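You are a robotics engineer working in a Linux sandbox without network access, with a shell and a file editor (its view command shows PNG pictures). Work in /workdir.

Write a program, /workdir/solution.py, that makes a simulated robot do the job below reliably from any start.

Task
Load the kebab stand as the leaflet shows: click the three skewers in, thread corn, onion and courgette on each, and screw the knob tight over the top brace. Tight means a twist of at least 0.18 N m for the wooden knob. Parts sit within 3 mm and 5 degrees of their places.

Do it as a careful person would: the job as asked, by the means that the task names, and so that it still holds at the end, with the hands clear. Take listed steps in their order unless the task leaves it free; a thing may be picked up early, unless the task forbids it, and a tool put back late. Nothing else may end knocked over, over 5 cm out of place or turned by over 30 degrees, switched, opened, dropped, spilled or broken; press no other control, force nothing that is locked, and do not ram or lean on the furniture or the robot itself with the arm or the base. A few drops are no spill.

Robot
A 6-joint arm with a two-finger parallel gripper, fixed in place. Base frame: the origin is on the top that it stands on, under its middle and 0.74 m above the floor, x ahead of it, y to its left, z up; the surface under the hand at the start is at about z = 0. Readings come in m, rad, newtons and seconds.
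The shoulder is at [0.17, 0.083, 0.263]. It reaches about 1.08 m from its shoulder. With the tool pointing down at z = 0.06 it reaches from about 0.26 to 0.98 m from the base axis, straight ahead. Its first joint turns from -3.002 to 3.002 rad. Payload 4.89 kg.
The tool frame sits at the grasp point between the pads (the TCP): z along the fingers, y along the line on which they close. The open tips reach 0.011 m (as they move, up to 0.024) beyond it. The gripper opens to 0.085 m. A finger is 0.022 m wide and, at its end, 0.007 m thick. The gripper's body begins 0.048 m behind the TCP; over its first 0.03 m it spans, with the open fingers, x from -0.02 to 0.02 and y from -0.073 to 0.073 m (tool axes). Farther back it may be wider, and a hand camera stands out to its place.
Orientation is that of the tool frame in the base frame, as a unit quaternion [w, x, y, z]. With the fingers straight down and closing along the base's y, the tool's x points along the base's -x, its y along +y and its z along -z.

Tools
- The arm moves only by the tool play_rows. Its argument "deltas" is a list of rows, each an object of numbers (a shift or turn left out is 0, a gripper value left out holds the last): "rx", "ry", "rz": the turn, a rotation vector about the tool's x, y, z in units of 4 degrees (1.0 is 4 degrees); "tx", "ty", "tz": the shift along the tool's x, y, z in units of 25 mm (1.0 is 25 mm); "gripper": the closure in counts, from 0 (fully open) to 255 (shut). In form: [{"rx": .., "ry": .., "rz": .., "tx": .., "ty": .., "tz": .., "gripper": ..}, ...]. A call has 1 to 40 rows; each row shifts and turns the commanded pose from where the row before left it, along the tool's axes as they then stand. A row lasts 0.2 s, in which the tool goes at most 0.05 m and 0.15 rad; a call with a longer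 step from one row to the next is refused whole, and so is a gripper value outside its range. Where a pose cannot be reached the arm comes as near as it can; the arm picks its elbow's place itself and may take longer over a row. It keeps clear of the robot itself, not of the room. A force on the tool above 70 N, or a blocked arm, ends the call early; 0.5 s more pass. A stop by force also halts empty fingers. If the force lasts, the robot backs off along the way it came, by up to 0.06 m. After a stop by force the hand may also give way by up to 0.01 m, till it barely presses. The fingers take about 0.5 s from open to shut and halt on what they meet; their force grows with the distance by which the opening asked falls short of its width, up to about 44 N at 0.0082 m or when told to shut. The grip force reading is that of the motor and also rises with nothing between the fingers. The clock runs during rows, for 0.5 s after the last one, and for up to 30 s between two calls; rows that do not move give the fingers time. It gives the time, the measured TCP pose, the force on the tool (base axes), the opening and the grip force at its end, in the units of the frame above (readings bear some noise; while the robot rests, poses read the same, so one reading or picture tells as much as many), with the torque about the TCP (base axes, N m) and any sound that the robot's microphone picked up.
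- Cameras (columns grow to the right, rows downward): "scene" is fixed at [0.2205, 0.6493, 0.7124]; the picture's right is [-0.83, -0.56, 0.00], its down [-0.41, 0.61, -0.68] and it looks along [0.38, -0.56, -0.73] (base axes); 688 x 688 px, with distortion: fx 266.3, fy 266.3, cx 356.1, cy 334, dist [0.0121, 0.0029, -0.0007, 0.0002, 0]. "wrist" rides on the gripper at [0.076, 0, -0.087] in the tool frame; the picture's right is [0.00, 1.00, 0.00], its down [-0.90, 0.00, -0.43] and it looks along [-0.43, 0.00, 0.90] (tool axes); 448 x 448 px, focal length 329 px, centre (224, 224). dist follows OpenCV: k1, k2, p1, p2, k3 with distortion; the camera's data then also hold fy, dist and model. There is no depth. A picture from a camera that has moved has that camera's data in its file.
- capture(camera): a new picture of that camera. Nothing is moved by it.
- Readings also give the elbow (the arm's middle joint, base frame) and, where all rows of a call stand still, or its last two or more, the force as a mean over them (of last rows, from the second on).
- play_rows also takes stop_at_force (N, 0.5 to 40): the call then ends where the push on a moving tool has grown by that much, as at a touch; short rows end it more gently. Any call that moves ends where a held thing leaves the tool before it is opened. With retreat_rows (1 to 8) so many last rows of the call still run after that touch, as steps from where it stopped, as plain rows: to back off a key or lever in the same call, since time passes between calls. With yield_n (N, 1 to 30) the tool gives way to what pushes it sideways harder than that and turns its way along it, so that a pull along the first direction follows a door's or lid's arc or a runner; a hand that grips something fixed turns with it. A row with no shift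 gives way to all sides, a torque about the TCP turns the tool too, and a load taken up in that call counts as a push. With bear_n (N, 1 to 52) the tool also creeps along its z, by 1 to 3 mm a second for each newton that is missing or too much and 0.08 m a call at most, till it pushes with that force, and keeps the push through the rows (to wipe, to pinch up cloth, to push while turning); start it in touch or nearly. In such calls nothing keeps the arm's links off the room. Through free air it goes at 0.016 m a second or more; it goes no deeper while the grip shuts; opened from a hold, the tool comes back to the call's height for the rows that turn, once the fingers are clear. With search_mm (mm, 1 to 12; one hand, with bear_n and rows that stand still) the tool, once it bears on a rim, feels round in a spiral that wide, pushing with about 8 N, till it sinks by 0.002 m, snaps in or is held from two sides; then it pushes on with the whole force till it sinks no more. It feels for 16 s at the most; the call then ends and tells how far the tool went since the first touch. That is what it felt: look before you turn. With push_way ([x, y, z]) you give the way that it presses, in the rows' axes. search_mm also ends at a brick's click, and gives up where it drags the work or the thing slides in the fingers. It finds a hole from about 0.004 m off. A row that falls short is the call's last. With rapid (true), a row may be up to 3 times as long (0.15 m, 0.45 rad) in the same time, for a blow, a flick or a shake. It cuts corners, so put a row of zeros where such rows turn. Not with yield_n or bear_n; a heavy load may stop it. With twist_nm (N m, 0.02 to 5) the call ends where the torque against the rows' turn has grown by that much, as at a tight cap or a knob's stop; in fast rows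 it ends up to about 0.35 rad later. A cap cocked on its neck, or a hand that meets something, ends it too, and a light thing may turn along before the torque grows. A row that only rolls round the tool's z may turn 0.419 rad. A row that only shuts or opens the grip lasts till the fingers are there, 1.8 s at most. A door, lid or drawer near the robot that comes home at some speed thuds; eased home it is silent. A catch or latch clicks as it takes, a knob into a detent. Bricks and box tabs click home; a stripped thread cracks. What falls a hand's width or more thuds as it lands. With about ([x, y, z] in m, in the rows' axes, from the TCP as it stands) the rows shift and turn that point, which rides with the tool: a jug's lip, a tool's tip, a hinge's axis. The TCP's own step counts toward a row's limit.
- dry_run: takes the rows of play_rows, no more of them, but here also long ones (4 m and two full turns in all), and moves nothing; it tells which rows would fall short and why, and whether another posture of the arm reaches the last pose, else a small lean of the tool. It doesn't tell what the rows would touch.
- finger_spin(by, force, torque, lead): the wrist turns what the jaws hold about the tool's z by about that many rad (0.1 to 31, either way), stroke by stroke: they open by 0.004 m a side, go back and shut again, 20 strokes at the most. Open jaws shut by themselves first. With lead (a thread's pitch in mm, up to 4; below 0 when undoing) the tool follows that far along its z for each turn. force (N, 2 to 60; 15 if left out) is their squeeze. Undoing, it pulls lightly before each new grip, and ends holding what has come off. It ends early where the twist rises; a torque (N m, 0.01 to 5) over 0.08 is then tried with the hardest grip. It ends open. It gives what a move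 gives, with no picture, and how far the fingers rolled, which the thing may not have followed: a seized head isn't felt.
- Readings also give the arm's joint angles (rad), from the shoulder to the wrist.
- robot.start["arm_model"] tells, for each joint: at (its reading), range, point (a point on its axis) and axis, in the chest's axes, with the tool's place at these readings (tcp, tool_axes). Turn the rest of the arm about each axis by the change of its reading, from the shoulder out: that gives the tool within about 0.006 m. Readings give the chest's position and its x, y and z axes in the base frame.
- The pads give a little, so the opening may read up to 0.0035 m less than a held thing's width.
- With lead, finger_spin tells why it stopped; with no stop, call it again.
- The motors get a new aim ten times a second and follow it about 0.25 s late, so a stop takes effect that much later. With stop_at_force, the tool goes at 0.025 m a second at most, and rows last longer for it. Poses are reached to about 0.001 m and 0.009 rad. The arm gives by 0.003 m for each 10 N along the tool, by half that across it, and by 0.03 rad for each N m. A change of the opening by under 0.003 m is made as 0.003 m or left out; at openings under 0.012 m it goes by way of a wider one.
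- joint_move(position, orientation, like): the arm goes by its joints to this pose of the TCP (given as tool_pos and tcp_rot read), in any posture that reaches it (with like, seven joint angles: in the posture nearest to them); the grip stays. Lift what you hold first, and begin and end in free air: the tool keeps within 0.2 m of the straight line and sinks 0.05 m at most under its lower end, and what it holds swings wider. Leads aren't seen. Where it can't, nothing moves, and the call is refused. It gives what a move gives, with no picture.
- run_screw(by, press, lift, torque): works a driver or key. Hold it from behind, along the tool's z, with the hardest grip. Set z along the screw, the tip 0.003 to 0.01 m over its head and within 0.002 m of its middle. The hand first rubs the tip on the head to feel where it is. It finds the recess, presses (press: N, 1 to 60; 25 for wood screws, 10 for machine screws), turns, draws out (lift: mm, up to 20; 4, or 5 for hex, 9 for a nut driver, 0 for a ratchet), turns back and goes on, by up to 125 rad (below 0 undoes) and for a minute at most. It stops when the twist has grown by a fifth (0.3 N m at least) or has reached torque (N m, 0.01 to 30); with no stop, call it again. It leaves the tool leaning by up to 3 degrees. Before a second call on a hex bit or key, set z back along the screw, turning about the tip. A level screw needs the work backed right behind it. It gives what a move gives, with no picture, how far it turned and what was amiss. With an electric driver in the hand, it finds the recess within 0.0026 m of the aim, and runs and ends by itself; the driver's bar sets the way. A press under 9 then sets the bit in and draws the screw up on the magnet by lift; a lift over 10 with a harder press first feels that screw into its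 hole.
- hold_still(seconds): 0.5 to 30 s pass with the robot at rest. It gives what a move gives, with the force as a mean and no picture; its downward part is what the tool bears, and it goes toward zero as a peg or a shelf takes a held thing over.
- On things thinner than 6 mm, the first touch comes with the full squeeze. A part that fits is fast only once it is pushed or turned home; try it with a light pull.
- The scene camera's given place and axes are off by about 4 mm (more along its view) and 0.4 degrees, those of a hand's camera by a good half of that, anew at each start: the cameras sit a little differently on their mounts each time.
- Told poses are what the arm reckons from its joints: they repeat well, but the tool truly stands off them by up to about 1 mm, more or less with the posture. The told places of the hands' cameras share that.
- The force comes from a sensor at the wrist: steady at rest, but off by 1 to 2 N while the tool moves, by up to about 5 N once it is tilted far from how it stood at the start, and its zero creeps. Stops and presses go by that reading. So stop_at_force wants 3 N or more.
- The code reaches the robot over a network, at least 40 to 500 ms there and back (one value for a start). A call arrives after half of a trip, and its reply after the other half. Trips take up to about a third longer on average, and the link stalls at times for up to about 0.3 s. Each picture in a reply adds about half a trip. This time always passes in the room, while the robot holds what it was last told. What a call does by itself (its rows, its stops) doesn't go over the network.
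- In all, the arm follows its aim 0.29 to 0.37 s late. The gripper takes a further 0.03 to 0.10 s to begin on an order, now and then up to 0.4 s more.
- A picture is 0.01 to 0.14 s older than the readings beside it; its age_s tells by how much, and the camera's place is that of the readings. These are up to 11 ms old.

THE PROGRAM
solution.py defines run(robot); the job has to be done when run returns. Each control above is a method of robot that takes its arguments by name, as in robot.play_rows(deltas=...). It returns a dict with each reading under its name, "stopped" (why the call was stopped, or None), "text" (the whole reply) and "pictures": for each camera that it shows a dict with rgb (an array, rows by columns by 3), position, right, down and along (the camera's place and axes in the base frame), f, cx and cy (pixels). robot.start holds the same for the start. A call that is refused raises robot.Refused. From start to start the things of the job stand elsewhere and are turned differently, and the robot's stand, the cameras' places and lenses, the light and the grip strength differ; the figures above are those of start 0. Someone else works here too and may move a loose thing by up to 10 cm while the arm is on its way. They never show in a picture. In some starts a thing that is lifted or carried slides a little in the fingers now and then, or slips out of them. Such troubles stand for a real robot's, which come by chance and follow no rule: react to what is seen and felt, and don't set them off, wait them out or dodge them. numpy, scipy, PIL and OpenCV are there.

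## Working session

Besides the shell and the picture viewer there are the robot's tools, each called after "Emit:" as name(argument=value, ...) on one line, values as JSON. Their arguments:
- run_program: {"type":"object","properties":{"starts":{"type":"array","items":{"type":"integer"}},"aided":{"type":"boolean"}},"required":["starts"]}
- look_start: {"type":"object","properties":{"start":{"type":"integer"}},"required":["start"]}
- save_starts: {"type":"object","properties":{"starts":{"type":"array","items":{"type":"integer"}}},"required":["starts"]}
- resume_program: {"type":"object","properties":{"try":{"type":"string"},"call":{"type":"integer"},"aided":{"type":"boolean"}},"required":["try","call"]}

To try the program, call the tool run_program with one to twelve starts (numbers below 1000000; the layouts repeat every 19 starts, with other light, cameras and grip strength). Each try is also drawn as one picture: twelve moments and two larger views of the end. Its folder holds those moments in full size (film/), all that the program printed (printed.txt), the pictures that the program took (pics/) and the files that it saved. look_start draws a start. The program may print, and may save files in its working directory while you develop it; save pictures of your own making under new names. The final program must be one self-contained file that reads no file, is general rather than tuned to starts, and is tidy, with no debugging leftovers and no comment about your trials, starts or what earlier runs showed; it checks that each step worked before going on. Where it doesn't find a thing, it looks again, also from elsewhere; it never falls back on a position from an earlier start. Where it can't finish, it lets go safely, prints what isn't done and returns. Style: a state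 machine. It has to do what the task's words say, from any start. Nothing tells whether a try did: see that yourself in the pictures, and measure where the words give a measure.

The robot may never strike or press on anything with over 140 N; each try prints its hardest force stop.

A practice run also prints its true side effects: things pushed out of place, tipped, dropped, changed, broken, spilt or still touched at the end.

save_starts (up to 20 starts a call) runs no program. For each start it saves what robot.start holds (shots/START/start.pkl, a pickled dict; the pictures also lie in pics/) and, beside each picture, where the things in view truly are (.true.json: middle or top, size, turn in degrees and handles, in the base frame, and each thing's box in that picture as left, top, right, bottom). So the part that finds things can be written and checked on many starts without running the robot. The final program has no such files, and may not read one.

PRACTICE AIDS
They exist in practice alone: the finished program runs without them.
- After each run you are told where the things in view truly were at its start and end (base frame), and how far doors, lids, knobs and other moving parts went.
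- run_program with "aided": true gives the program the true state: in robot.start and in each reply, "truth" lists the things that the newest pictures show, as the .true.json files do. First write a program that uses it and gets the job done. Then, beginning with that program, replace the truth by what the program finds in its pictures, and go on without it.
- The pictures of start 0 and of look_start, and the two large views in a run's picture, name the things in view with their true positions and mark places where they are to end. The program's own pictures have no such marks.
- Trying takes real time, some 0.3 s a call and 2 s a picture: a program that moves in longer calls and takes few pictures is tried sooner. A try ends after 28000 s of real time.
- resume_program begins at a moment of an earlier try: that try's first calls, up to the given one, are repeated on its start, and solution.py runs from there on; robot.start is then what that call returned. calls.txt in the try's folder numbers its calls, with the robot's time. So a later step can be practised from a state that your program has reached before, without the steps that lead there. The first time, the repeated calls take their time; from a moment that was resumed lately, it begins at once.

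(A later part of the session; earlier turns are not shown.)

```bash
cd /workdir && cat src/h_job.py
```

```text
# ---------------------------------------------------------------- what is where

SURVEY_HEIGHT = 0.37
PALM_ON_TIP = SKEWER.seat + ROD - 0.048     # TCP height at which a seated skewer meets the palm
SURE_TWIST, AMPLE_TWIST = 0.22, 0.29        # N m; the job asks for 0.18
PATIENCE = 14               # setbacks in a row before giving up
LOW_LEANS = deg([-62, 30])  # how far the hand can lean close to the table
AWKWARD = 6                 # the cost from which a grasp counts as a last resort
HOVER = 0.065               # the last look at a part is taken from this far above the grasp


class World:
    """The robot's picture of the table, kept up to date with the hand camera."""

    def __init__(self, arm):
        self.arm = arm
        self.room = Room(View(arm.robot.start["pictures"]["scene"]), arm.kin.pivot)
        self.mount, self.bias = np.zeros(6), np.zeros(3)
        self.camera_places = []     # as stated, from the TCP, each with the tool's axes
        self.parts = []         # loose on the table
        self.doubted = []       # strays that a close look did not bear out
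        self.rack = []          # the spots of the skewer rack's holes
        self.stand = None
        self.held = None        # the part in the hand, with its pose in the tool frame

    def pilot(self, without=None):
        """A pilot that knows of everything on the table but one thing."""
        points = [thing.surface() for thing in (self.room, self.stand, *self.parts)
                  if thing and thing is not without]
        points += [surface(Pose(spot), [(0.024 * UP, 0.028, 0.0)]) for spot in self.rack]
        return Pilot(self.arm, np.vstack(points), self.held)

    def outward(self, point):
        return bearing(point - self.arm.kin.pivot)

    def carried(self):
        """Where the held part is now."""
        return self.held.pose.carried_by(self.arm.position, self.arm.axes)

    def capture(self):
        picture = self.arm.robot.capture(camera="wrist")["pictures"]["wrist"]
        self.camera_places.append((picture["position"] - self.arm.position, self.arm.axes))
        return View(picture, self.mount, self.bias).without(
            self.arm.position + corners(box) @ self.arm.axes.T for box in finger_boxes(self.arm.gap))

    def calibrate(self, views):
        """Fit the camera's mounting to views of the empty stand from several sides, after taking
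        out the share of its stated place that does not turn with the tool."""
        places, axes = zip(*self.camera_places)
        terms = np.vstack([np.hstack([R, np.eye(3)[:, :2]]) for R in axes])
        self.bias = np.r_[np.linalg.lstsq(terms, np.ravel(places), rcond=None)[0][3:], 0]
        for view in views:
            view.bias = self.bias
        fit = fit_circles(views, self.stand.pose, self.stand.circles(), [0.01, 0.01, 0, 0, 0, 0.1],
                          (0.008, 0.003, 0.0015), self.mount)
        if fit.support[1:].mean() < 0.8:
            raise Setback("the pictures of the stand disagree")
        self.mount, self.stand.pose = fit.mount, fit.pose

    def look(self, poses):
        self.pilot().go(poses)
        return self.capture()

    def note_parts(self, view, centre, half):
        """Bring the list of loose parts up to date round a point; returns those seen."""
        self.room.carve(view)
        view = view.without(self.stand.columns() if self.stand else ())
        found = find_parts(view, Chart(at_height(centre, 0.027), half, 0.0015))

        def outdated(part):
            colour, clear = view.sample(rings(part.pose.origin, [0.008, 0.012], 12))
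            return ((is_table(colour) & clear).mean() > 0.9
                    or any(flat_distance(part.pose.origin, new.pose.origin) < 0.025 for new in found))

        self.parts = [part for part in self.parts if not outdated(part)] + found
        for part in found:
            self.room.exempt(part.pose.origin, 0.075 if part.kind is BRACE else 0.04)
            if part.kind is SKEWER:
                spot = at_height(part.pose.origin, 0)
                self.rack = [old for old in self.rack if norm(old - spot) > 0.025] + [spot]
        return found

    def spot_stray(self, view, centre, half, kind, but=None):
        """Look round a point for a part that has fallen, past all that is known but one thing.
        Returns the picture with these things left out, and the part's pose or None."""
        known = [part.surface() for part in self.parts + self.doubted if part is not but]
        view = view.without(known + self.stand.columns())
        return view, find_stray(view, Chart(at_height(centre, 0.02), half, 0.0015), kind)

    def note_stand(self, view, centre, half):
        """Measure the stand where it was, or else search round a point; true if it is seen."""
        stand = self.stand or Stand(Pose(np.zeros(3)))
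        pose = ((self.stand and fit_stand(view, stand, stand.pose))
                or find_stand(view, stand, centre, half))
        if pose:
            self.stand, stand.pose = stand, pose
            self.room.exempt(pose.origin, TRAY_RADIUS + 0.02)
        return bool(pose)

    def lacks(self, kinds):
        have = [part.kind for part in self.parts]
        return any(have.count(kind) < kinds.count(kind) for kind in kinds)

    def sweep(self, todo, height, swerve, lost=None):
        """Look over the table, outwards from what is known, until the stand, the parts to do and
        what is round them have been seen. A part of the `lost` kind may lie in any way."""
        room, arm = self.room, self.arm
        reach = flat_distance(room.ground, arm.kin.pivot)
        unseen = room.table & (reach > 0.2) & (reach < 1.05)
        for _ in range(30):
            if self.stand:
                unseen &= flat_distance(room.ground, self.stand.pose.origin) < 0.7
            known = [thing.pose.origin for thing in (self.stand, *self.parts) if thing]
            wanted = unseen
            if self.stand and not self.lacks(todo):
                wanted = unseen & ~room.seen & (flat_distance(room.ground[:, :, None], known).min(-1) < 0.15)
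            gain = room.chart.ring_mean(wanted, 0, height / 2) * (reach > 0.28) * room.table
            if gain.max() < 0.03:
                return
            gain *= np.exp(-flat_distance(room.ground, arm.p) / 0.8
                           - flat_distance(room.ground, np.mean(known or [room.middle], 0)) / 0.4)
            target = room.ground[np.unravel_index(gain.argmax(), gain.shape)]
            unseen &= flat_distance(room.ground, target) > 0.1
            try:
                view = self.look(viewpoints(target, self.outward(target) + swerve, height, deg(16)))
            except NoWay:
                unseen &= flat_distance(room.ground, target) > height / 2
                continue
            self.note_stand(view, target, 0.33)
            self.note_parts(view, target, 0.33)
            if self.stand and lost and lost.shades and self.lacks([lost] * todo.count(lost)):
                _, pose = self.spot_stray(view, target, 0.3, lost)
                self.parts += [Part(lost, pose, stray=True)] if pose else []
            unseen &= ~view.without(self.stand.columns() if self.stand else ()).covers(room.ground)

    def past_load(self, view):
        """A picture without what the held part covers."""
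        return view.without(surface(self.carried(), [cylinder])
                            for cylinder in (self.held.kind.body if self.held else ()))

    def watch_stand(self, heading):
        """Look down on the stand and measure it; returns the picture."""
        hang = -(self.held.surface() @ TOOL_DOWN)[:, 2].min() if self.held else 0.025
        for swerve, lift in ((0, 0), (0.6, 0.1), (-0.6, 0.15), (0, 0)):
            before = at_height(self.stand.pose.origin, 0.05)
            view = self.look(viewpoints(before, heading + swerve, POST_TOP + 0.03 + hang + lift, deg(8)))
            if (self.note_stand(self.past_load(view), before, 0.25)
                    and flat_distance(self.stand.pose.origin, before) < 0.03):
                return view
        raise Setback("the stand is not to be seen")

    def confirm_stand(self):
        """Before the hand lets go: is the stand still under it?"""
        fit = fit_circles([self.past_load(self.capture())], self.stand.pose, self.stand.circles(),
                          [0.003, 0.003, 0, 0, 0, 0.03])
        _say("confirm", fit.support.round(2), (fit.pose.origin - self.stand.pose.origin).round(4))
        if fit.support[0] < 0.4 or norm(fit.pose.origin - self.stand.pose.origin) > 0.005:
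            raise Setback("the stand has moved")


# ---------------------------------------------------------------- the job

State = enum.Enum("State", "SURVEY CALIBRATE CHOOSE LOCATE APPROACH EXAMINE LOOK_ROUND GRASP SET_DOWN CARRY "
                           "PLUG_IN REGRIP CLICK_IN THREAD_ON SEAT_BRACE SCREW_ON UNSCREW TIGHTEN "
                           "VERIFY RECOVER GIVE_UP FINISH DONE")


def heading_of(R):
    return bearing(R[:, 1]) - np.pi / 2


def pinch(kind, pose, heading, lean=0.0, cant=0.0):
    """The tool pose that grips a part across its axis, leaning so far from that axis."""
    R = swing(pose.axis) @ attitude(heading, lean, cant)
    return pose.point((kind.grip - 0.012 + 0.008 * abs(np.sin(lean))) * UP) - 0.012 * R[:, 2], R


def ways_down(kind, lean):
    """How a part gripped with this lean can be put on the table: (cost, the tool's lean).
    Standing is best; a skewer can only lie."""
    ways = [(4, wrap(lean + side)) for side in deg([-90, 90])] + [(0, lean)] * (kind is not SKEWER)
    return [(cost + 15 * abs(goal - np.clip(goal, *LOW_LEANS)), np.clip(goal, *LOW_LEANS))
            for cost, goal in ways]


class Job:
    """The state machine: each state is the method of its name and returns the next state."""

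    def __init__(self, robot):
        self.arm = Arm(robot)
        self.world = World(self.arm)
        self.calibrated = False
        self.surveys = 0
        self.setbacks = 0           # since the last part went on
        self.failed = None          # the state of the last setback
        self.hemmed_in = False      # was that for lack of a way?
        self.misses = 0             # of the place on the stand, with the present grip
        self.part = None            # the one being fetched
        self.sightings = []         # of that part: (picture, pose)
        self.grasp_pose = None
        self.fumbles = []           # grasp poses that failed since the last part went on
        self.place = None           # on the stand
        self.twist = 0.0            # to which the knob was tightened

    def run(self, state=State.SURVEY):
        while state is not State.DONE:
            try:
                state = getattr(self, state.name.lower())()
            except Setback as why:
                print(f"{state.name.lower()}: {why}")
                self.setbacks += 1
                self.failed, self.hemmed_in = state, isinstance(why, NoWay)
                state = State.RECOVER if self.setbacks < PATIENCE else State.GIVE_UP

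    def still_to_load(self):
        done = len(self.world.stand.loads) if self.world.stand else 0
        return [kind for kind in LEAFLET_ORDER for _ in range(kind.count)][done:]

    def survey(self):
        """Find the stand and the parts, and see what is round them."""
        arm, world = self.arm, self.world
        todo = self.still_to_load()

        arm.line(world.pilot().over(arm.p, arm.R, max(arm.p[2], SURVEY_HEIGHT)))
        arm.settle()
        world.sweep(todo, SURVEY_HEIGHT - 0.045 * (-self.surveys % 3), (0, 0, 1.5, -1.5)[self.surveys % 4],
                    lost=todo[0] if self.surveys else None)
        self.surveys += 1
        if not world.stand or todo[0] not in [part.kind for part in world.parts]:
            world.doubted.clear()
            raise Setback(f"no {todo[0].name if world.stand else 'stand'} was found")
        return State.CHOOSE

    def calibrate(self):
        """Find how the camera really sits on the hand, from all sides of the empty stand."""
        world, stand = self.world, self.world.stand
        views = []
        for swerve, height in ((0, SURVEY_HEIGHT), (-115, 0.215), (0, 0.215), (115, 0.215)):
            centre = at_height(stand.pose.origin, SOCKET_TOP)
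            views.append(world.look(viewpoints(centre, world.outward(centre) + deg(swerve), height)))
            if not world.note_stand(views[-1], centre, 0.25):
                raise Setback("the stand is not where it was")
        world.calibrate(views)
        self.calibrated = True
        return State.CHOOSE

    def choose(self):
        """Take up the leaflet's next step."""
        world, todo = self.world, self.still_to_load()
        if not todo:
            return State.FINISH
        parts = [part for part in world.parts if part.kind is todo[0]]
        if not parts or not world.stand:
            return State.SURVEY
        if not self.calibrated:
            return State.CALIBRATE
        strays = [part for part in parts if part.stray]
        if strays:
            self.part = strays[-1]
            return State.EXAMINE
        self.part = min(parts, key=lambda part: next(self.grasps(part), [np.inf])[0])
        return State.LOCATE

    def rank_grasps(self, part, options, way_up):
        def fumbled(p, R):
            return sum(norm(p - q) < 0.02 and np.trace(R.T @ S) > 2.8 for q, S in self.fumbles)

        options = [(cost + 3 * fumbled(p, R), p, R) for cost, p, R in options]
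        return self.world.pilot(without=part).rank(options, part.kind.width + 0.018, HOVER * way_up)

    def grasps(self, part):
        """Ways to grip a part that stands, best first: (cost, p, R)."""
        outward = self.world.outward(part.pose.origin)
        options = [(abs(lean) / deg(25) + 0.5 * (lean != 0) + 0.1 * abs(wrap(heading - outward)),
                    *pinch(part.kind, part.pose, heading, lean))
                   for heading, lean in itertools.product(HEADINGS, LEANS)]
        yield from itertools.takewhile(lambda option: option[0] < AWKWARD,
                                       self.rank_grasps(part, options, part.pose.axis))
        yield from self.awkward_grasps(part)

    def awkward_grasps(self, part):
        """Ways to grip a part that has fallen or is hemmed in; best are those that let the hand
        bring it upright."""
        kind, options = part.kind, []
        floor = lowest_point(kind, part.pose.origin, part.pose.axis)
        fingers = np.vstack([corners(box) for box in finger_boxes(kind.width)])
        overturned = part.pose.changed(np.r_[-kind.depth * UP, np.pi, 0, 0])
        for pose, heading, lean, cant in itertools.product(
                [part.pose] + [overturned] * (kind in SLICES), HEADINGS, deg(np.arange(-180, 180, 10)),
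                [0] if kind is SKEWER else deg([0, -12, 12, -24, 24])):
            p, R = pinch(kind, pose, bearing(pose.axis) + heading, lean, cant)
            slope = np.arccos(np.clip(-R[2, 2], -1, 1))
< truncated lines 293-374 >
..., True
        _say("stray", _truth_of(part))
        self.grasp_pose = world.pilot().reach(self.awkward_grasps(part), HOVER * UP)
        return State.GRASP

    def look_round(self):
        """The part seems hemmed in: see from more sides how much room there is."""
        world, centre = self.world, self.part.pose.origin
        for swerve in deg([-100, -55, 55, 100]) + 0.5 * np.sin(self.setbacks):
            with contextlib.suppress(NoWay):
                world.room.carve(world.look(viewpoints(centre, world.outward(centre) + swerve, 0.36, deg(30))))
        return State.CHOOSE

    def grasp(self):
        """Feel down to the part, grip it and lift it."""
        arm, world, part = self.arm, self.world, self.part
        kind, way_up = part.kind, UP if part.stray else part.pose.axis
        p, R = self.grasp_pose
        self.fumbles.append((p, R))
        arm.line(p + (0.060 if kind is SKEWER else 0.045) * way_up, R)
        if arm.feel(p, 7):
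            if norm(arm.position - p) > 0.01:
                raise Setback(f"the fingers met something on the way to the {kind.name}")
            arm.line(arm.p + 0.003 * way_up)
        arm.jaws(kind.width - (0.006 if kind in SLICES else 0.009))
        if not arm.holds(kind.width):
            raise Setback(f"the fingers closed to {arm.gap:.4f} m on the {kind.name}")
        self.fumbles.pop()
        pose = part.pose.seen_from(arm.position, arm.axes)
        if kind in SLICES and pose.axis[2] > 0:
            pose = pose.changed(np.r_[-kind.depth * UP, np.pi, 0, 0])
        pose.origin[1] = 0
        world.held = Part(kind, pose, part.stray)
        world.parts.remove(part)
        self.misses = 0
        arm.line(arm.p + 0.04 * way_up, step=0.012)
        askew = np.arccos(np.clip(-pose.axis[2], -1, 1))
        if kind is SKEWER:
            return State.CARRY if askew < deg(65) else State.SET_DOWN
        square = askew < deg(3 if kind is KNOB else 31) and abs(pose.axis[1]) < 0.05
        return State.CARRY if square and not part.stray else State.SET_DOWN

    def lean(self):
        """How far the hand leans from the axis of the part that it holds."""
        axis = self.world.held.pose.axis
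        return np.arctan2(-axis[0], -axis[2])

    def tool_pose(self, pose):
        """Where the tool has to be for the held part to have this pose."""
        held = self.world.held.pose
        R = pose.axes @ held.axes.T
        return pose.origin - R @ held.origin, R

    def lower(self, z, force, step=0.005):
        """Feel the held part down to a height; returns by how much it stays above it."""
        arm = self.arm
        origin = self.world.held.pose.carried_by(arm.p, arm.R).origin
        arm.feel(arm.p + (z - origin[2]) * UP, force, step)
        return self.world.carried().origin[2] - z

    def insert(self, z, slack, step):
        """Feel the held part down to within `slack` of a height. When it has missed before,
        feel round for the hole as well."""
        arm, world = self.arm, self.world
        short = self.lower(z, 12, step)
        if short > slack and self.misses:
            arm.call("play_rows", deltas=[{}], bear_n=8, search_mm=5, push_way=(-UP @ arm.R).tolist())
            arm.lose_track()
            short = world.carried().origin[2] - z
        if short > slack:
            self.misses += 1
            raise Setback(f"the {world.held.kind.name} did not go into its place")
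        if abs(self.lean()) < deg(20):
            world.confirm_stand()

    def release(self, kind=None):
        """Open the fingers and lift them clear."""
        arm, world = self.arm, self.world
        arm.jaws((kind or world.held.kind).width + 0.014)
        world.held = None
        arm.line(world.pilot().over(arm.p, arm.R, arm.p[2] + 0.08), step=0.025)

    def set_down(self):
        """Put the held part on a free spot in easy reach, to be gripped afresh."""
        arm, world, held = self.arm, self.world, self.world.held
        kind, room, pilot = held.kind, world.room, world.pilot()
        free = ndimage.binary_erosion(room.bare & room.table, iterations=6)
        reach = flat_distance(room.ground, arm.kin.pivot)
        spots = room.ground[free & (reach > 0.38) & (reach < 0.82)]
        if not len(spots):
            raise Setback("no free spot is known")
        space = np.minimum(KDTree(pilot.obstacles[:, :2]).query(spots[:, :2])[0], 0.1)
        chance = 0.005 * self.setbacks * np.random.default_rng(self.setbacks).random(len(spots))
        spot = spots[np.argmax(space + chance - 0.05 * flat_distance(spots, arm.p))]
        options = []
        for (cost, lean), heading in itertools.product(ways_down(kind, self.lean()), HEADINGS):
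            R = attitude(heading, lean, held.pose.axis[1] / 2)    # the pads may have squared it up
            rise = -lowest_point(kind, R @ held.pose.origin, R @ held.pose.axis)
            options.append((cost + norm(rotvec(arm.R.T @ R)) / 5, spot + rise * UP, R))
        p, R = pilot.reach(pilot.rank(options, kind.width + 0.014, HOVER * UP), 0.025 * UP)
        arm.feel(p - 0.006 * UP, 4, 0.003)
        pose = held.pose.carried_by(p, R)
        lying = pose.tilt > deg(30)
        self.part = Part(kind, pose if lying else Pose(at_height(pose.origin, kind.top)), lying)
        world.parts.append(self.part)
        self.release()
        return State.EXAMINE if lying else State.LOCATE

    def placings(self):
        """Ways to hold the part over a place that is ready for it, best first: (cost, p, R)."""
        world, stand, kind = self.world, self.world.stand, self.world.held.kind
        yaws = np.arange(3) * 2 * np.pi / 3 if kind is BRACE else HEADINGS
        seat = stand.seat(kind, self.place)
        inward = bearing(stand.pose.origin - seat.origin)
        options = []
        for yaw in yaws:
            p, R = self.tool_pose(seat.changed(np.r_[0, 0, 0, yaw * UP]))
            cost = 0.1 * abs(self.arm.kin.frame(p, R)[3])
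            if self.place is not None:
                cost += 0.2 * abs(wrap(heading_of(R) - inward))
            options.append((cost, p + (self.lowest(kind) - kind.seat) * UP, R))
        return world.pilot().rank(options, kind.width + 0.014, 0.08 * UP)

    def carry(self):
        """Bring the part over its place, measuring the stand on the way."""
        arm, world, stand = self.arm, self.world, self.world.stand
        kind = world.held.kind
        self.place = None
        if kind.count == 3:
            self.place = next(k for k in range(3) if (kind, k) not in stand.loads)
        _, _, R = next(self.placings(), (0, 0, arm.R))
        view = world.watch_stand(heading_of(R))
        self.check_grip(view)
        rise = POST_TOP + 0.012 + kind.depth - self.lowest(kind)
        world.pilot().reach(self.placings(), rise * UP)
        return {SKEWER: State.PLUG_IN, BRACE: State.SEAT_BRACE,
                KNOB: State.SCREW_ON}.get(kind, State.THREAD_ON)

    def lowest(self, kind):
        """How far down the hand can bring a part before a skewer's point meets the palm."""
        return max(kind.seat, PALM_ON_TIP + 0.005 - kind.grip) if kind in SLICES else kind.seat

    def check_grip(self, view):
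        """Allow for the part having slid in the fingers."""
        arm, world = self.arm, self.world
        if not arm.holds(world.held.kind.width):
            raise Setback(f"the {world.held.kind.name} has slipped out")
        expected = world.carried()
        seen = fit_held(view, world.held.kind, expected)
        if seen and (expected.origin - seen.origin) @ expected.axis > 0.002:
            _say("slid", (expected.origin - seen.origin).round(4))
            world.held.pose = seen.seen_from(arm.position, arm.axes)

    def plug_in(self):
        """Put the skewer's peg into its socket."""
        arm = self.arm
        arm.line(arm.p + (SOCKET_TOP + PEG + 0.012 - self.world.carried().origin[2]) * UP)
        self.insert(SKEWER.seat - 0.003, 0.011, 0.003)
        if abs(self.lean()) < deg(3):
            return State.CLICK_IN
        self.release()
        return State.REGRIP

    def regrip(self):
        """Take a skewer that stands loose in its socket from straight above."""
        arm, world, stand = self.arm, self.world, self.world.stand
        rod = stand.seat(SKEWER, self.place).changed(np.r_[0.006 * UP, 0, 0, 0])
        inward = bearing(stand.pose.origin - rod.origin)
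        arm.jaws(0.028)
        p, _ = world.pilot().reach([(0, *pinch(SKEWER, rod, inward + way)) for way in (0, np.pi)], 0.08 * UP)
        arm.feel(p + 0.002 * UP, 7)
        arm.jaws(0)
        if not arm.holds(SKEWER.width):
            raise Setback("the skewer did not stay in its socket")
        world.held = Part(SKEWER, rod.seen_from(arm.position, arm.axes))
        return State.CLICK_IN

    def click_in(self):
        """Press on the skewer's point with the palm till it clicks."""
        arm = self.arm
        arm.sounds.clear()
        for depth in np.arange(0.014, 0.032, 0.003):
            stopped = arm.follow(arm.straight(at_height(arm.p, PALM_ON_TIP - depth), arm.R, 0.004))
            if stopped or arm.heard("snap", "click") or arm.force[2] > 55:
                break
        arm.follow(arm.straight(at_height(arm.p, max(arm.p[2], PALM_ON_TIP)), arm.R, 0.01))
        if not arm.heard("snap", "click"):
            self.misses += 1
            raise Setback("the skewer did not click in")
        self.release()
        if arm.heard("pop"):
            raise Setback("the skewer sprang out of its catch")
        return State.VERIFY

    def thread_on(self):
        """Lower the slice over the skewer as far as the palm allows, and let it slide home."""
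        kind = self.world.held.kind
        lowest = self.lowest(kind) + 0.001
        self.insert(lowest, SKEWER.seat + ROD + kind.depth - 0.016 - lowest, 0.005)
        self.release()
        return State.VERIFY

    def seat_brace(self):
        """Lower the hub over the post, and the three eyes over the skewers."""
        self.insert(BRACE.seat - 0.003, 0.011, 0.003)
        self.release()
        return State.VERIFY

    def screw_on(self):
        """Set the knob on the post and spin it down until it meets the brace."""
        arm, world = self.arm, self.world
        if not 0.002 < self.lower(KNOB.seat, 5, 0.003) < 0.012:
            raise Setback("the knob did not come to rest on the post")
        world.confirm_stand()
        world.held, rolled, stopped = None, 0.0, None
        while rolled < 2 * THREAD and not stopped:
            stopped = arm.call("finger_spin", by=24, force=20, torque=0.07, lead=THREAD_PITCH)
            arm.lose_track()
            rolled += arm.reading["fingers rolled"]
        return State.TIGHTEN if stopped and rolled > 0.7 * THREAD else State.UNSCREW

    def unscrew(self):
        """The knob binds early or turns for ever: take it off, to start afresh."""
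        arm, world = self.arm, self.world
        for _ in range(2):
            arm.call("finger_spin", by=-24, force=20, lead=-THREAD_PITCH)
            arm.lose_track()
            if arm.holds(KNOB.width):
                world.held = Part(KNOB, Pose(KNOB.grip * UP, TOOL_DOWN))
                break
        self.misses += 2
        raise Setback("the knob did not take the thread")

    def tighten(self):
        """Turn the knob on with the hardest grip, pressing down so that the stand stays put."""
        arm = self.arm
        arm.line(at_height(arm.p, KNOB.seat + KNOB.grip), arm.R @ turn(-arm.roll * UP))
        slack, twists, self.twist = arm.twist(), [0.0], 0.0
        arm.jaws(0)
        arm.line(arm.p - 0.004 * UP)
        while self.twist < AMPLE_TWIST and len(twists) - np.argmax(twists) < 5 and len(twists) < 20:
            arm.line(arm.p, arm.R @ turn(deg(7) * UP))
            twists.append(arm.twist() - slack)
            self.twist = max(self.twist, np.mean(twists[-2:]))
        _say("twists", np.round(twists, 2).tolist())
        arm.line(arm.p + 0.004 * UP)
        arm.jaws(KNOB.width + 0.014)
        if self.twist < SURE_TWIST:
            raise Setback(f"the knob took only {self.twist:.2f} N m")
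        self.release(KNOB)
        return State.VERIFY

    def verify(self):
        """Look whether the part sits where it should."""
        world, stand, kind = self.world, self.world.stand, self.part.kind
        stand.loads.append((kind, self.place))
        for swerve in (0, 1.0, -1.0):
            try:
                view = world.watch_stand(heading_of(self.arm.R) + swerve)
            except Setback:
                break
            rise = height_over_seat(view, kind, stand.seat(kind, self.place))
            _say("rise", rise)
            if rise is not None and (rise < 0.004 or kind in (CORN, ONION)):
                self.setbacks = 0
                self.fumbles.clear()
                return State.CHOOSE
        stand.loads.pop()
        raise Setback(f"the {kind.name} does not sit in its place")

    def back_out(self):
        """Lift the hand clear, opening it unless it holds a part."""
        arm, world = self.arm, self.world
        if world.held and not arm.holds(world.held.kind.width):
            world.held = None
        if not world.held:
            arm.jaws(min(arm.gap + 0.016, 0.085) if arm.gap > 0.01 else 0.03)
        arm.lose_track()
        hang = -(world.held.surface() @ arm.R.T)[:, 2].min() if world.held else 0.025
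        arm.line(world.pilot().over(arm.p, arm.R, max(arm.p[2], POST_TOP + 0.02 + hang)), step=0.02)
        arm.settle()

    def recover(self):
        """Go on with the part if it is still in the hand; look for it at once if it fell."""
        held = self.world.held
        self.back_out()
        if self.hemmed_in and self.failed in (State.APPROACH, State.EXAMINE):
            return State.LOOK_ROUND
        if not held:
            return {State.CLICK_IN: State.REGRIP, State.TIGHTEN: State.TIGHTEN}.get(self.failed, State.CHOOSE)
        if not self.world.held:
            return State.VERIFY if self.failed in (State.THREAD_ON, State.SEAT_BRACE) else State.SURVEY
        return State.SET_DOWN if self.misses > 1 or self.failed is State.SET_DOWN else State.CARRY

    def give_up(self):
        """Put down whatever is held, and tell what is left."""
        for _ in range(3):
            try:
                self.back_out()
                if self.world.held:
                    self.set_down()
                break
            except Setback as why:
                print(f"giving up: {why}")
                self.setbacks += 1
        print("Not done:", ", ".join(kind.name for kind in self.still_to_load()) or "moving clear")
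        return State.DONE

    def finish(self):
        """Take the hand well clear."""
        arm = self.arm
        arm.line(self.world.pilot().over(arm.p, arm.R, SURVEY_HEIGHT))
        print(f"The stand is loaded; the knob was tightened to {self.twist:.2f} N m.")
        return State.DONE


def run(robot):
    Job(robot).run()
```

```bash
cd /workdir && sed -n 286,380p src/h_job.py; cat src/g_room.py
```

```text
        fingers = np.vstack([corners(box) for box in finger_boxes(kind.width)])
        overturned = part.pose.changed(np.r_[-kind.depth * UP, np.pi, 0, 0])
        for pose, heading, lean, cant in itertools.product(
                [part.pose] + [overturned] * (kind in SLICES), HEADINGS, deg(np.arange(-180, 180, 10)),
                [0] if kind is SKEWER else deg([0, -12, 12, -24, 24])):
            p, R = pinch(kind, pose, bearing(pose.axis) + heading, lean, cant)
            slope = np.arccos(np.clip(-R[2, 2], -1, 1))
            if slope < deg(67) and abs(R[2, 1]) < 0.5:
                lift = max(0, floor + 0.002 - (p + fingers @ R.T)[:, 2].min())
                cost = (5 * (abs(lean) > deg(61)) + 1.5 * (lean < deg(-5)) if kind is SKEWER
                        else min(ways_down(kind, lean))[0])
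                cost += 0.7 * slope ** 2 + 0.5 * min(lean ** 2, 1) + 3 * abs(R[2, 1]) + 10 * abs(cant)
                options.append((AWKWARD + cost + lift / 0.015, p + lift * UP, R))
        return self.rank_grasps(part, options, UP)

    def sight_part(self, view):
        """Find the wanted part in a picture, wherever it has got to."""
        old = self.part
        found = [part for part in self.world.note_parts(view, old.pose.origin, 0.15)
                 if part.kind is old.kind]
        if not found:
            return False
        self.part = min(found, key=lambda part: flat_distance(part.pose.origin, old.pose.origin))
        if flat_distance(self.part.pose.origin, old.pose.origin) > 0.015:
            self.sightings = []
        self.sightings.append((view, self.part.pose))
        return True

    def locate(self):
        """Look down on the part, and from elsewhere if it does not show."""
        world, centre = self.world, self.part.pose.origin
        _, _, R = next(self.grasps(self.part), (0, 0, attitude(world.outward(centre))))
        self.sightings = []
        for swerve, height, side in ((0, 0.20, 0.05), (0.8, 0.28, -0.06), (-0.8, 0.28, 0.06)):
            if self.sight_part(world.look(viewpoints(centre, heading_of(R) + swerve, height, deg(5), side))):
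                return State.APPROACH
            if self.part not in world.parts:
                break
        return self.think_again()

    def think_again(self):
        """The part does not show as expected: it has gone, or else it no longer stands."""
        if self.part in self.world.parts and self.part.kind.shades:
            return State.EXAMINE
        self.world.parts = [part for part in self.world.parts if part is not self.part]
        raise Setback(f"the {self.part.kind.name} is not where it was")

    def approach(self):
        """Hover over the part in line with the grasp, and measure it from there."""
        arm, world, kind = self.arm, self.world, self.part.kind
        arm.jaws(kind.width + 0.018)
        if len(self.sightings) < 2:
            self.part.pose = Pose(self.part.pose.origin, turn(self.part.pose.yaw * UP))
        for _ in range(4):
            planned = self.part.pose
            p, R = world.pilot().reach(self.grasps(self.part), HOVER * planned.axis)
            if not self.sight_part(world.capture()):
                return self.think_again()
            if len(self.sightings) < 2:
                return State.LOCATE
            pose = measure_part(*zip(*self.sightings), kind)
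            if not pose or pose.origin[2] > kind.top + 0.02:
                return self.think_again()
            self.part.pose = pose
            change = swing(pose.axis) @ swing(planned.axis).T
            self.grasp_pose = pose.origin + change @ (p - planned.origin), change @ R
            if (norm(pose.origin - planned.origin) < 0.012 and norm(pose.axis - planned.axis) < deg(4)
                    and arm.can_follow([self.grasp_pose])):
                return State.GRASP
        raise Setback(f"the {kind.name} does not keep still")

    def examine(self):
        """Measure a fallen part from three sides, and bring the hand over it."""
        world, part, kind = self.world, self.part, self.part.kind
        self.arm.jaws(kind.width + 0.018)
        centre, sightings = np.mean(part.surface(), 0), []
        for swerve in deg([0, -115, 115]) + 0.5 * np.sin(self.setbacks):
            view = world.look(viewpoints(centre, world.outward(centre) + swerve, 0.17, deg(17)))
            world.note_stand(view, centre, 0.2)
            view, pose = world.spot_stray(view, centre, 0.11, kind, but=part)
            if pose:
                sightings.append((view, pose))
                centre = np.mean(surface(pose, kind.body), 0)
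        pose = measure_stray(*zip(*sightings), kind) if len(sightings) > 1 else None
        if not pose:
            world.parts.remove(part)
            world.doubted.append(part)
            raise Setback(f"a close look did not show the {kind.name}")
        part.pose, part.stray = pose, True
        _say("stray", _truth_of(part))
        self.grasp_pose = world.pilot().reach(self.awkward_grasps(part), HOVER * UP)
        return State.GRASP

    def look_round(self):
        """The part seems hemmed in: see from more sides how much room there is."""
# ---------------------------------------------------------------- keeping clear

class Room:
    """Whatever else stands on the table, taken as the space no picture has seen through."""

    HEIGHTS = np.arange(0.015, 0.29, 0.01)

    def __init__(self, scene, pivot):
        self.chart = Chart(at_height(pivot, 0), 1.1, 0.01)
        self.ground = self.chart.points
        self.table = self.table_top(scene)
        self.middle = self.ground[self.table].mean(0)
        self.seen = np.zeros_like(self.table)
        self.bare = np.zeros_like(self.table)      # where the table top itself has been seen
        self.solid = np.array([ndimage.binary_dilation(self.table, iterations=12)] * len(self.HEIGHTS))
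        self.exempt(pivot, 0.2)

    def table_top(self, scene):
        """The hull of the largest group of patches in the table's colour in the scene picture."""
        colour, clear = scene.sample(self.ground)
        colour = cv2.blur(colour, (3, 3))
        tint = norm(colour / light(colour)[..., None] - TABLE_BLUE / light(TABLE_BLUE))
        patches = ndimage.binary_opening((tint < 0.12) & (light(colour) < 1.4) & clear)
        groups = ndimage.label(ndimage.binary_dilation(patches, iterations=9))[0] * patches
        sizes = np.bincount(groups[patches], minlength=1)
        if sizes.max() < 1000:
            return np.ones_like(clear)
        hull = cv2.convexHull(np.argwhere(groups.T == sizes.argmax()).astype(np.int32))
        return ndimage.binary_dilation(cv2.fillConvexPoly(np.zeros(clear.shape, np.uint8), hull, 1),
                                       iterations=4)

    def exempt(self, centre, radius):
        """Leave out a spot that is accounted for in another way."""
        self.solid[:, flat_distance(self.ground, centre) < radius] = False

    def carve(self, view):
        """Clear the space through which the picture shows the table, wood or floor."""
        colour = cv2.GaussianBlur(view.colour, (0, 0), 1.0) + 0.01
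        plain = is_table(colour) | (colour[..., 2] < 0.8 * np.minimum(colour[..., 0], colour[..., 1]))
        plain = cv2.morphologyEx(np.uint8(plain), cv2.MORPH_CLOSE, np.ones((4, 4)))
        plain = cv2.morphologyEx(plain, cv2.MORPH_OPEN, np.ones((17, 17)))
        plain = np.pad(cv2.erode(plain, np.ones((7, 7))) * view.clear > 0, 1)
        k, i, j = np.nonzero(self.solid)
        u, v = (view.pixels(self.ground[i, j] + self.HEIGHTS[k, None] * UP) + 1.5).astype(int).T
        self.solid[k, i, j] = ~plain[v.clip(0, len(plain) - 1), u.clip(0, len(plain[0]) - 1)]
        covered = view.covers(self.ground)
        self.seen |= covered
        self.bare |= covered & is_table(view.sample(self.ground)[0])

    def surface(self):
        """Points on the outside of what may be solid and stands on the table."""
        standing = np.logical_and.accumulate(self.solid & self.seen)
        blobs, _ = ndimage.label(ndimage.binary_opening(standing[0], iterations=2))
        large = (np.bincount(blobs.ravel())[blobs] > 400) & (blobs > 0)
        standing[self.HEIGHTS > 0.04] &= large      # only a leaflet is both large and tall
        k, i, j = np.nonzero(standing & ~ndimage.binary_erosion(standing))
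        return self.ground[i, j] + self.HEIGHTS[k, None] * UP


HAND_BOXES = [((-0.020, -0.068, -0.078), (0.020, 0.068, -0.048)),
              ((-0.041, -0.024, -0.290), (0.041, 0.024, -0.078)),       # these two make a cylinder
              ((-0.024, -0.043, -0.290), (0.024, 0.043, -0.078)),
              ((0.030, -0.045, -0.125), (0.100, 0.045, -0.070))]
LINK_RADIUS = 0.05
LEANS = deg([0, -6, 6, -12, 12, -18, 18, -24, 24, -30, 30])
HEADINGS = deg(np.arange(0, 360, 10))


class Pilot:
    """Chooses poses and paths that are in reach and clear of a cloud of obstacle points."""

    def __init__(self, arm, obstacles, load=None):
        self.arm, self.obstacles, self.load = arm, obstacles, load

    def crowding(self, p, R, gap, margin, load=None):
        """Zero where hand, wrist and load have `margin` all round; 4 for each that touches."""
        links = self.arm.kin.links(p, R)
        if links is None:
            return np.inf
        points = self.obstacles[self.obstacles[:, 2] > p[2] - 0.16]
        local = (points - p) @ R
        local = local[(abs(local[:, :2]) < 0.11 + margin).all(1) & (local[:, 2] < 0.13)]
        gaps = []
        for low, high in finger_boxes(gap) + HAND_BOXES:
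            beyond = np.maximum(low - local, local - high)
            beyond = beyond[(beyond < margin).all(1)]
            gaps.append((norm(np.maximum(beyond, 0)) + np.minimum(beyond.max(1), 0)).min(initial=1))
        gaps += [(p + corners(box) @ R.T)[:, 2].min() - BOARD_TOP for box in HAND_BOXES]
        if load:
            gaps.append((p + load.surface() @ R.T)[:, 2].min() - BOARD_TOP)
        for top, radius, height in load.kind.body if load else ():
            near = (local - load.pose.point(top)) @ load.pose.axes
            gaps.append(np.maximum(norm(near[:, :2]) - radius,
                                   abs(near[:, 2] + height / 2) - height / 2).min(initial=1))
        tall = points[points[:, 2] > links[:, 2].min() - LINK_RADIUS - margin]
        gaps.append(norm(tall[:, None] - links).min(initial=1) - LINK_RADIUS)
        return (np.maximum(2 - 2 * np.array(gaps) / margin, 0) ** 2).sum()

    def over(self, p, R, z):
        """The point at height z above p, drawn inwards as far as the arm's reach demands."""
        inward = unit(at_height(self.arm.kin.pivot - p, 0))
        spots = (at_height(p, z) + shift * inward for shift in np.arange(0, 0.2, 0.005))
        return next((q for q in spots if self.arm.kin.links(q, R) is not None), at_height(p, z))

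    def route(self, p, R, then=()):
        """A path to a pose, crossing as low as is safe; None if the arm cannot follow it
        or the poses that are to come after it."""
        arm, options = self.arm, []
        lowest = max(arm.p[2], p[2])
        for z in [lowest] + [z for z in np.arange(0.16, 0.45, 0.04) if z > lowest + 0.015]:
            a, b = self.over(arm.p, arm.R, z), self.over(p, R, z)
            across = arm.around(b, R, (a, arm.R))
            path = arm.straight(a, arm.R, 0.04) + across + arm.straight(p, R, 0.04, (b, R))
            short = norm(b - a) < 0.02 and norm(rotvec(arm.R.T @ R)) < 0.1
            crowding = (max(self.crowding(*pose, arm.gap, 0.008 if short else 0.025, self.load)
                            for pose in across)
                        + max(self.crowding(*pose, arm.gap, 0.008, self.load) for pose in path))
            options.append((round(crowding, 1), z, path))
            if crowding < 0.5 and arm.can_follow(path + list(then)):
                return path
            if sum(option[0] < 0.5 for option in options) > 1:
                return None
        crowding, _, path = min(options, key=lambda option: option[:2])
        return path if 0.5 <= crowding < 4 and arm.can_follow(path + list(then)) else None

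    def reach(self, options, rise):
        """Move to `rise` above the first of the ranked options that the arm can go down to."""
        refused = []
        for _, p, R in options:
            if sum(norm(R[:, 2] - way) < 0.07 for way in refused) < 2:
                path = self.route(p + rise, R, then=[(p - 0.004 * UP, R)])
                if path:
                    self.arm.move(path)
                    self.arm.settle()
                    return p, R
                refused.append(R[:, 2])
            if len(refused) > 40:
                break
        raise NoWay("the place is out of reach")

    def go(self, poses):
        """Move to the first of these poses that is clear and can be reached."""
        clear = (pose for pose in poses if self.crowding(*pose, self.arm.gap, 0.025, self.load) < 0.5)
        for pose in itertools.islice(clear, 12):
            path = self.route(*pose)
            if path:
                return self.arm.move(path, rest=1)
        raise NoWay("no way to the place to look from")

    def rank(self, options, gap, rise):
        """Sort (cost, p, R) options by their cost and by the crowding on the way down to them."""
        def total(cost, p, R):
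            return cost + max(self.crowding(p + share * rise, R, gap, 0.014) for share in (0, 0.5, 1))

        heap = [(cost, n, False, p, R) for n, (cost, p, R) in enumerate(options)]
        heapq.heapify(heap)
        while heap:
            cost, n, final, p, R = heapq.heappop(heap)
            if not final:
                heapq.heappush(heap, (total(cost, p, R), n, True, p, R))
            elif cost < np.inf:
                yield cost, p, R


def viewpoints(target, heading, height, ahead=deg(10), side=0.0):
    """Tool poses, best first, from which the hand camera sees a point, `ahead` of its tool axis."""
    for swerve, lift, lean in itertools.product(deg([0, 40, -40, 90, -90, 140, -140]),
                                                (0, 0.05, 0.1, 0.15), LEANS):
        R = attitude(heading + swerve, lean)
        sight = R @ [-np.sin(ahead), 0, np.cos(ahead)]
        camera = target + sight * (height + lift - CAMERA_AT[2] - target[2]) / sight[2]
        yield camera - R @ CAMERA_AT + side * R[:, 1], R
```

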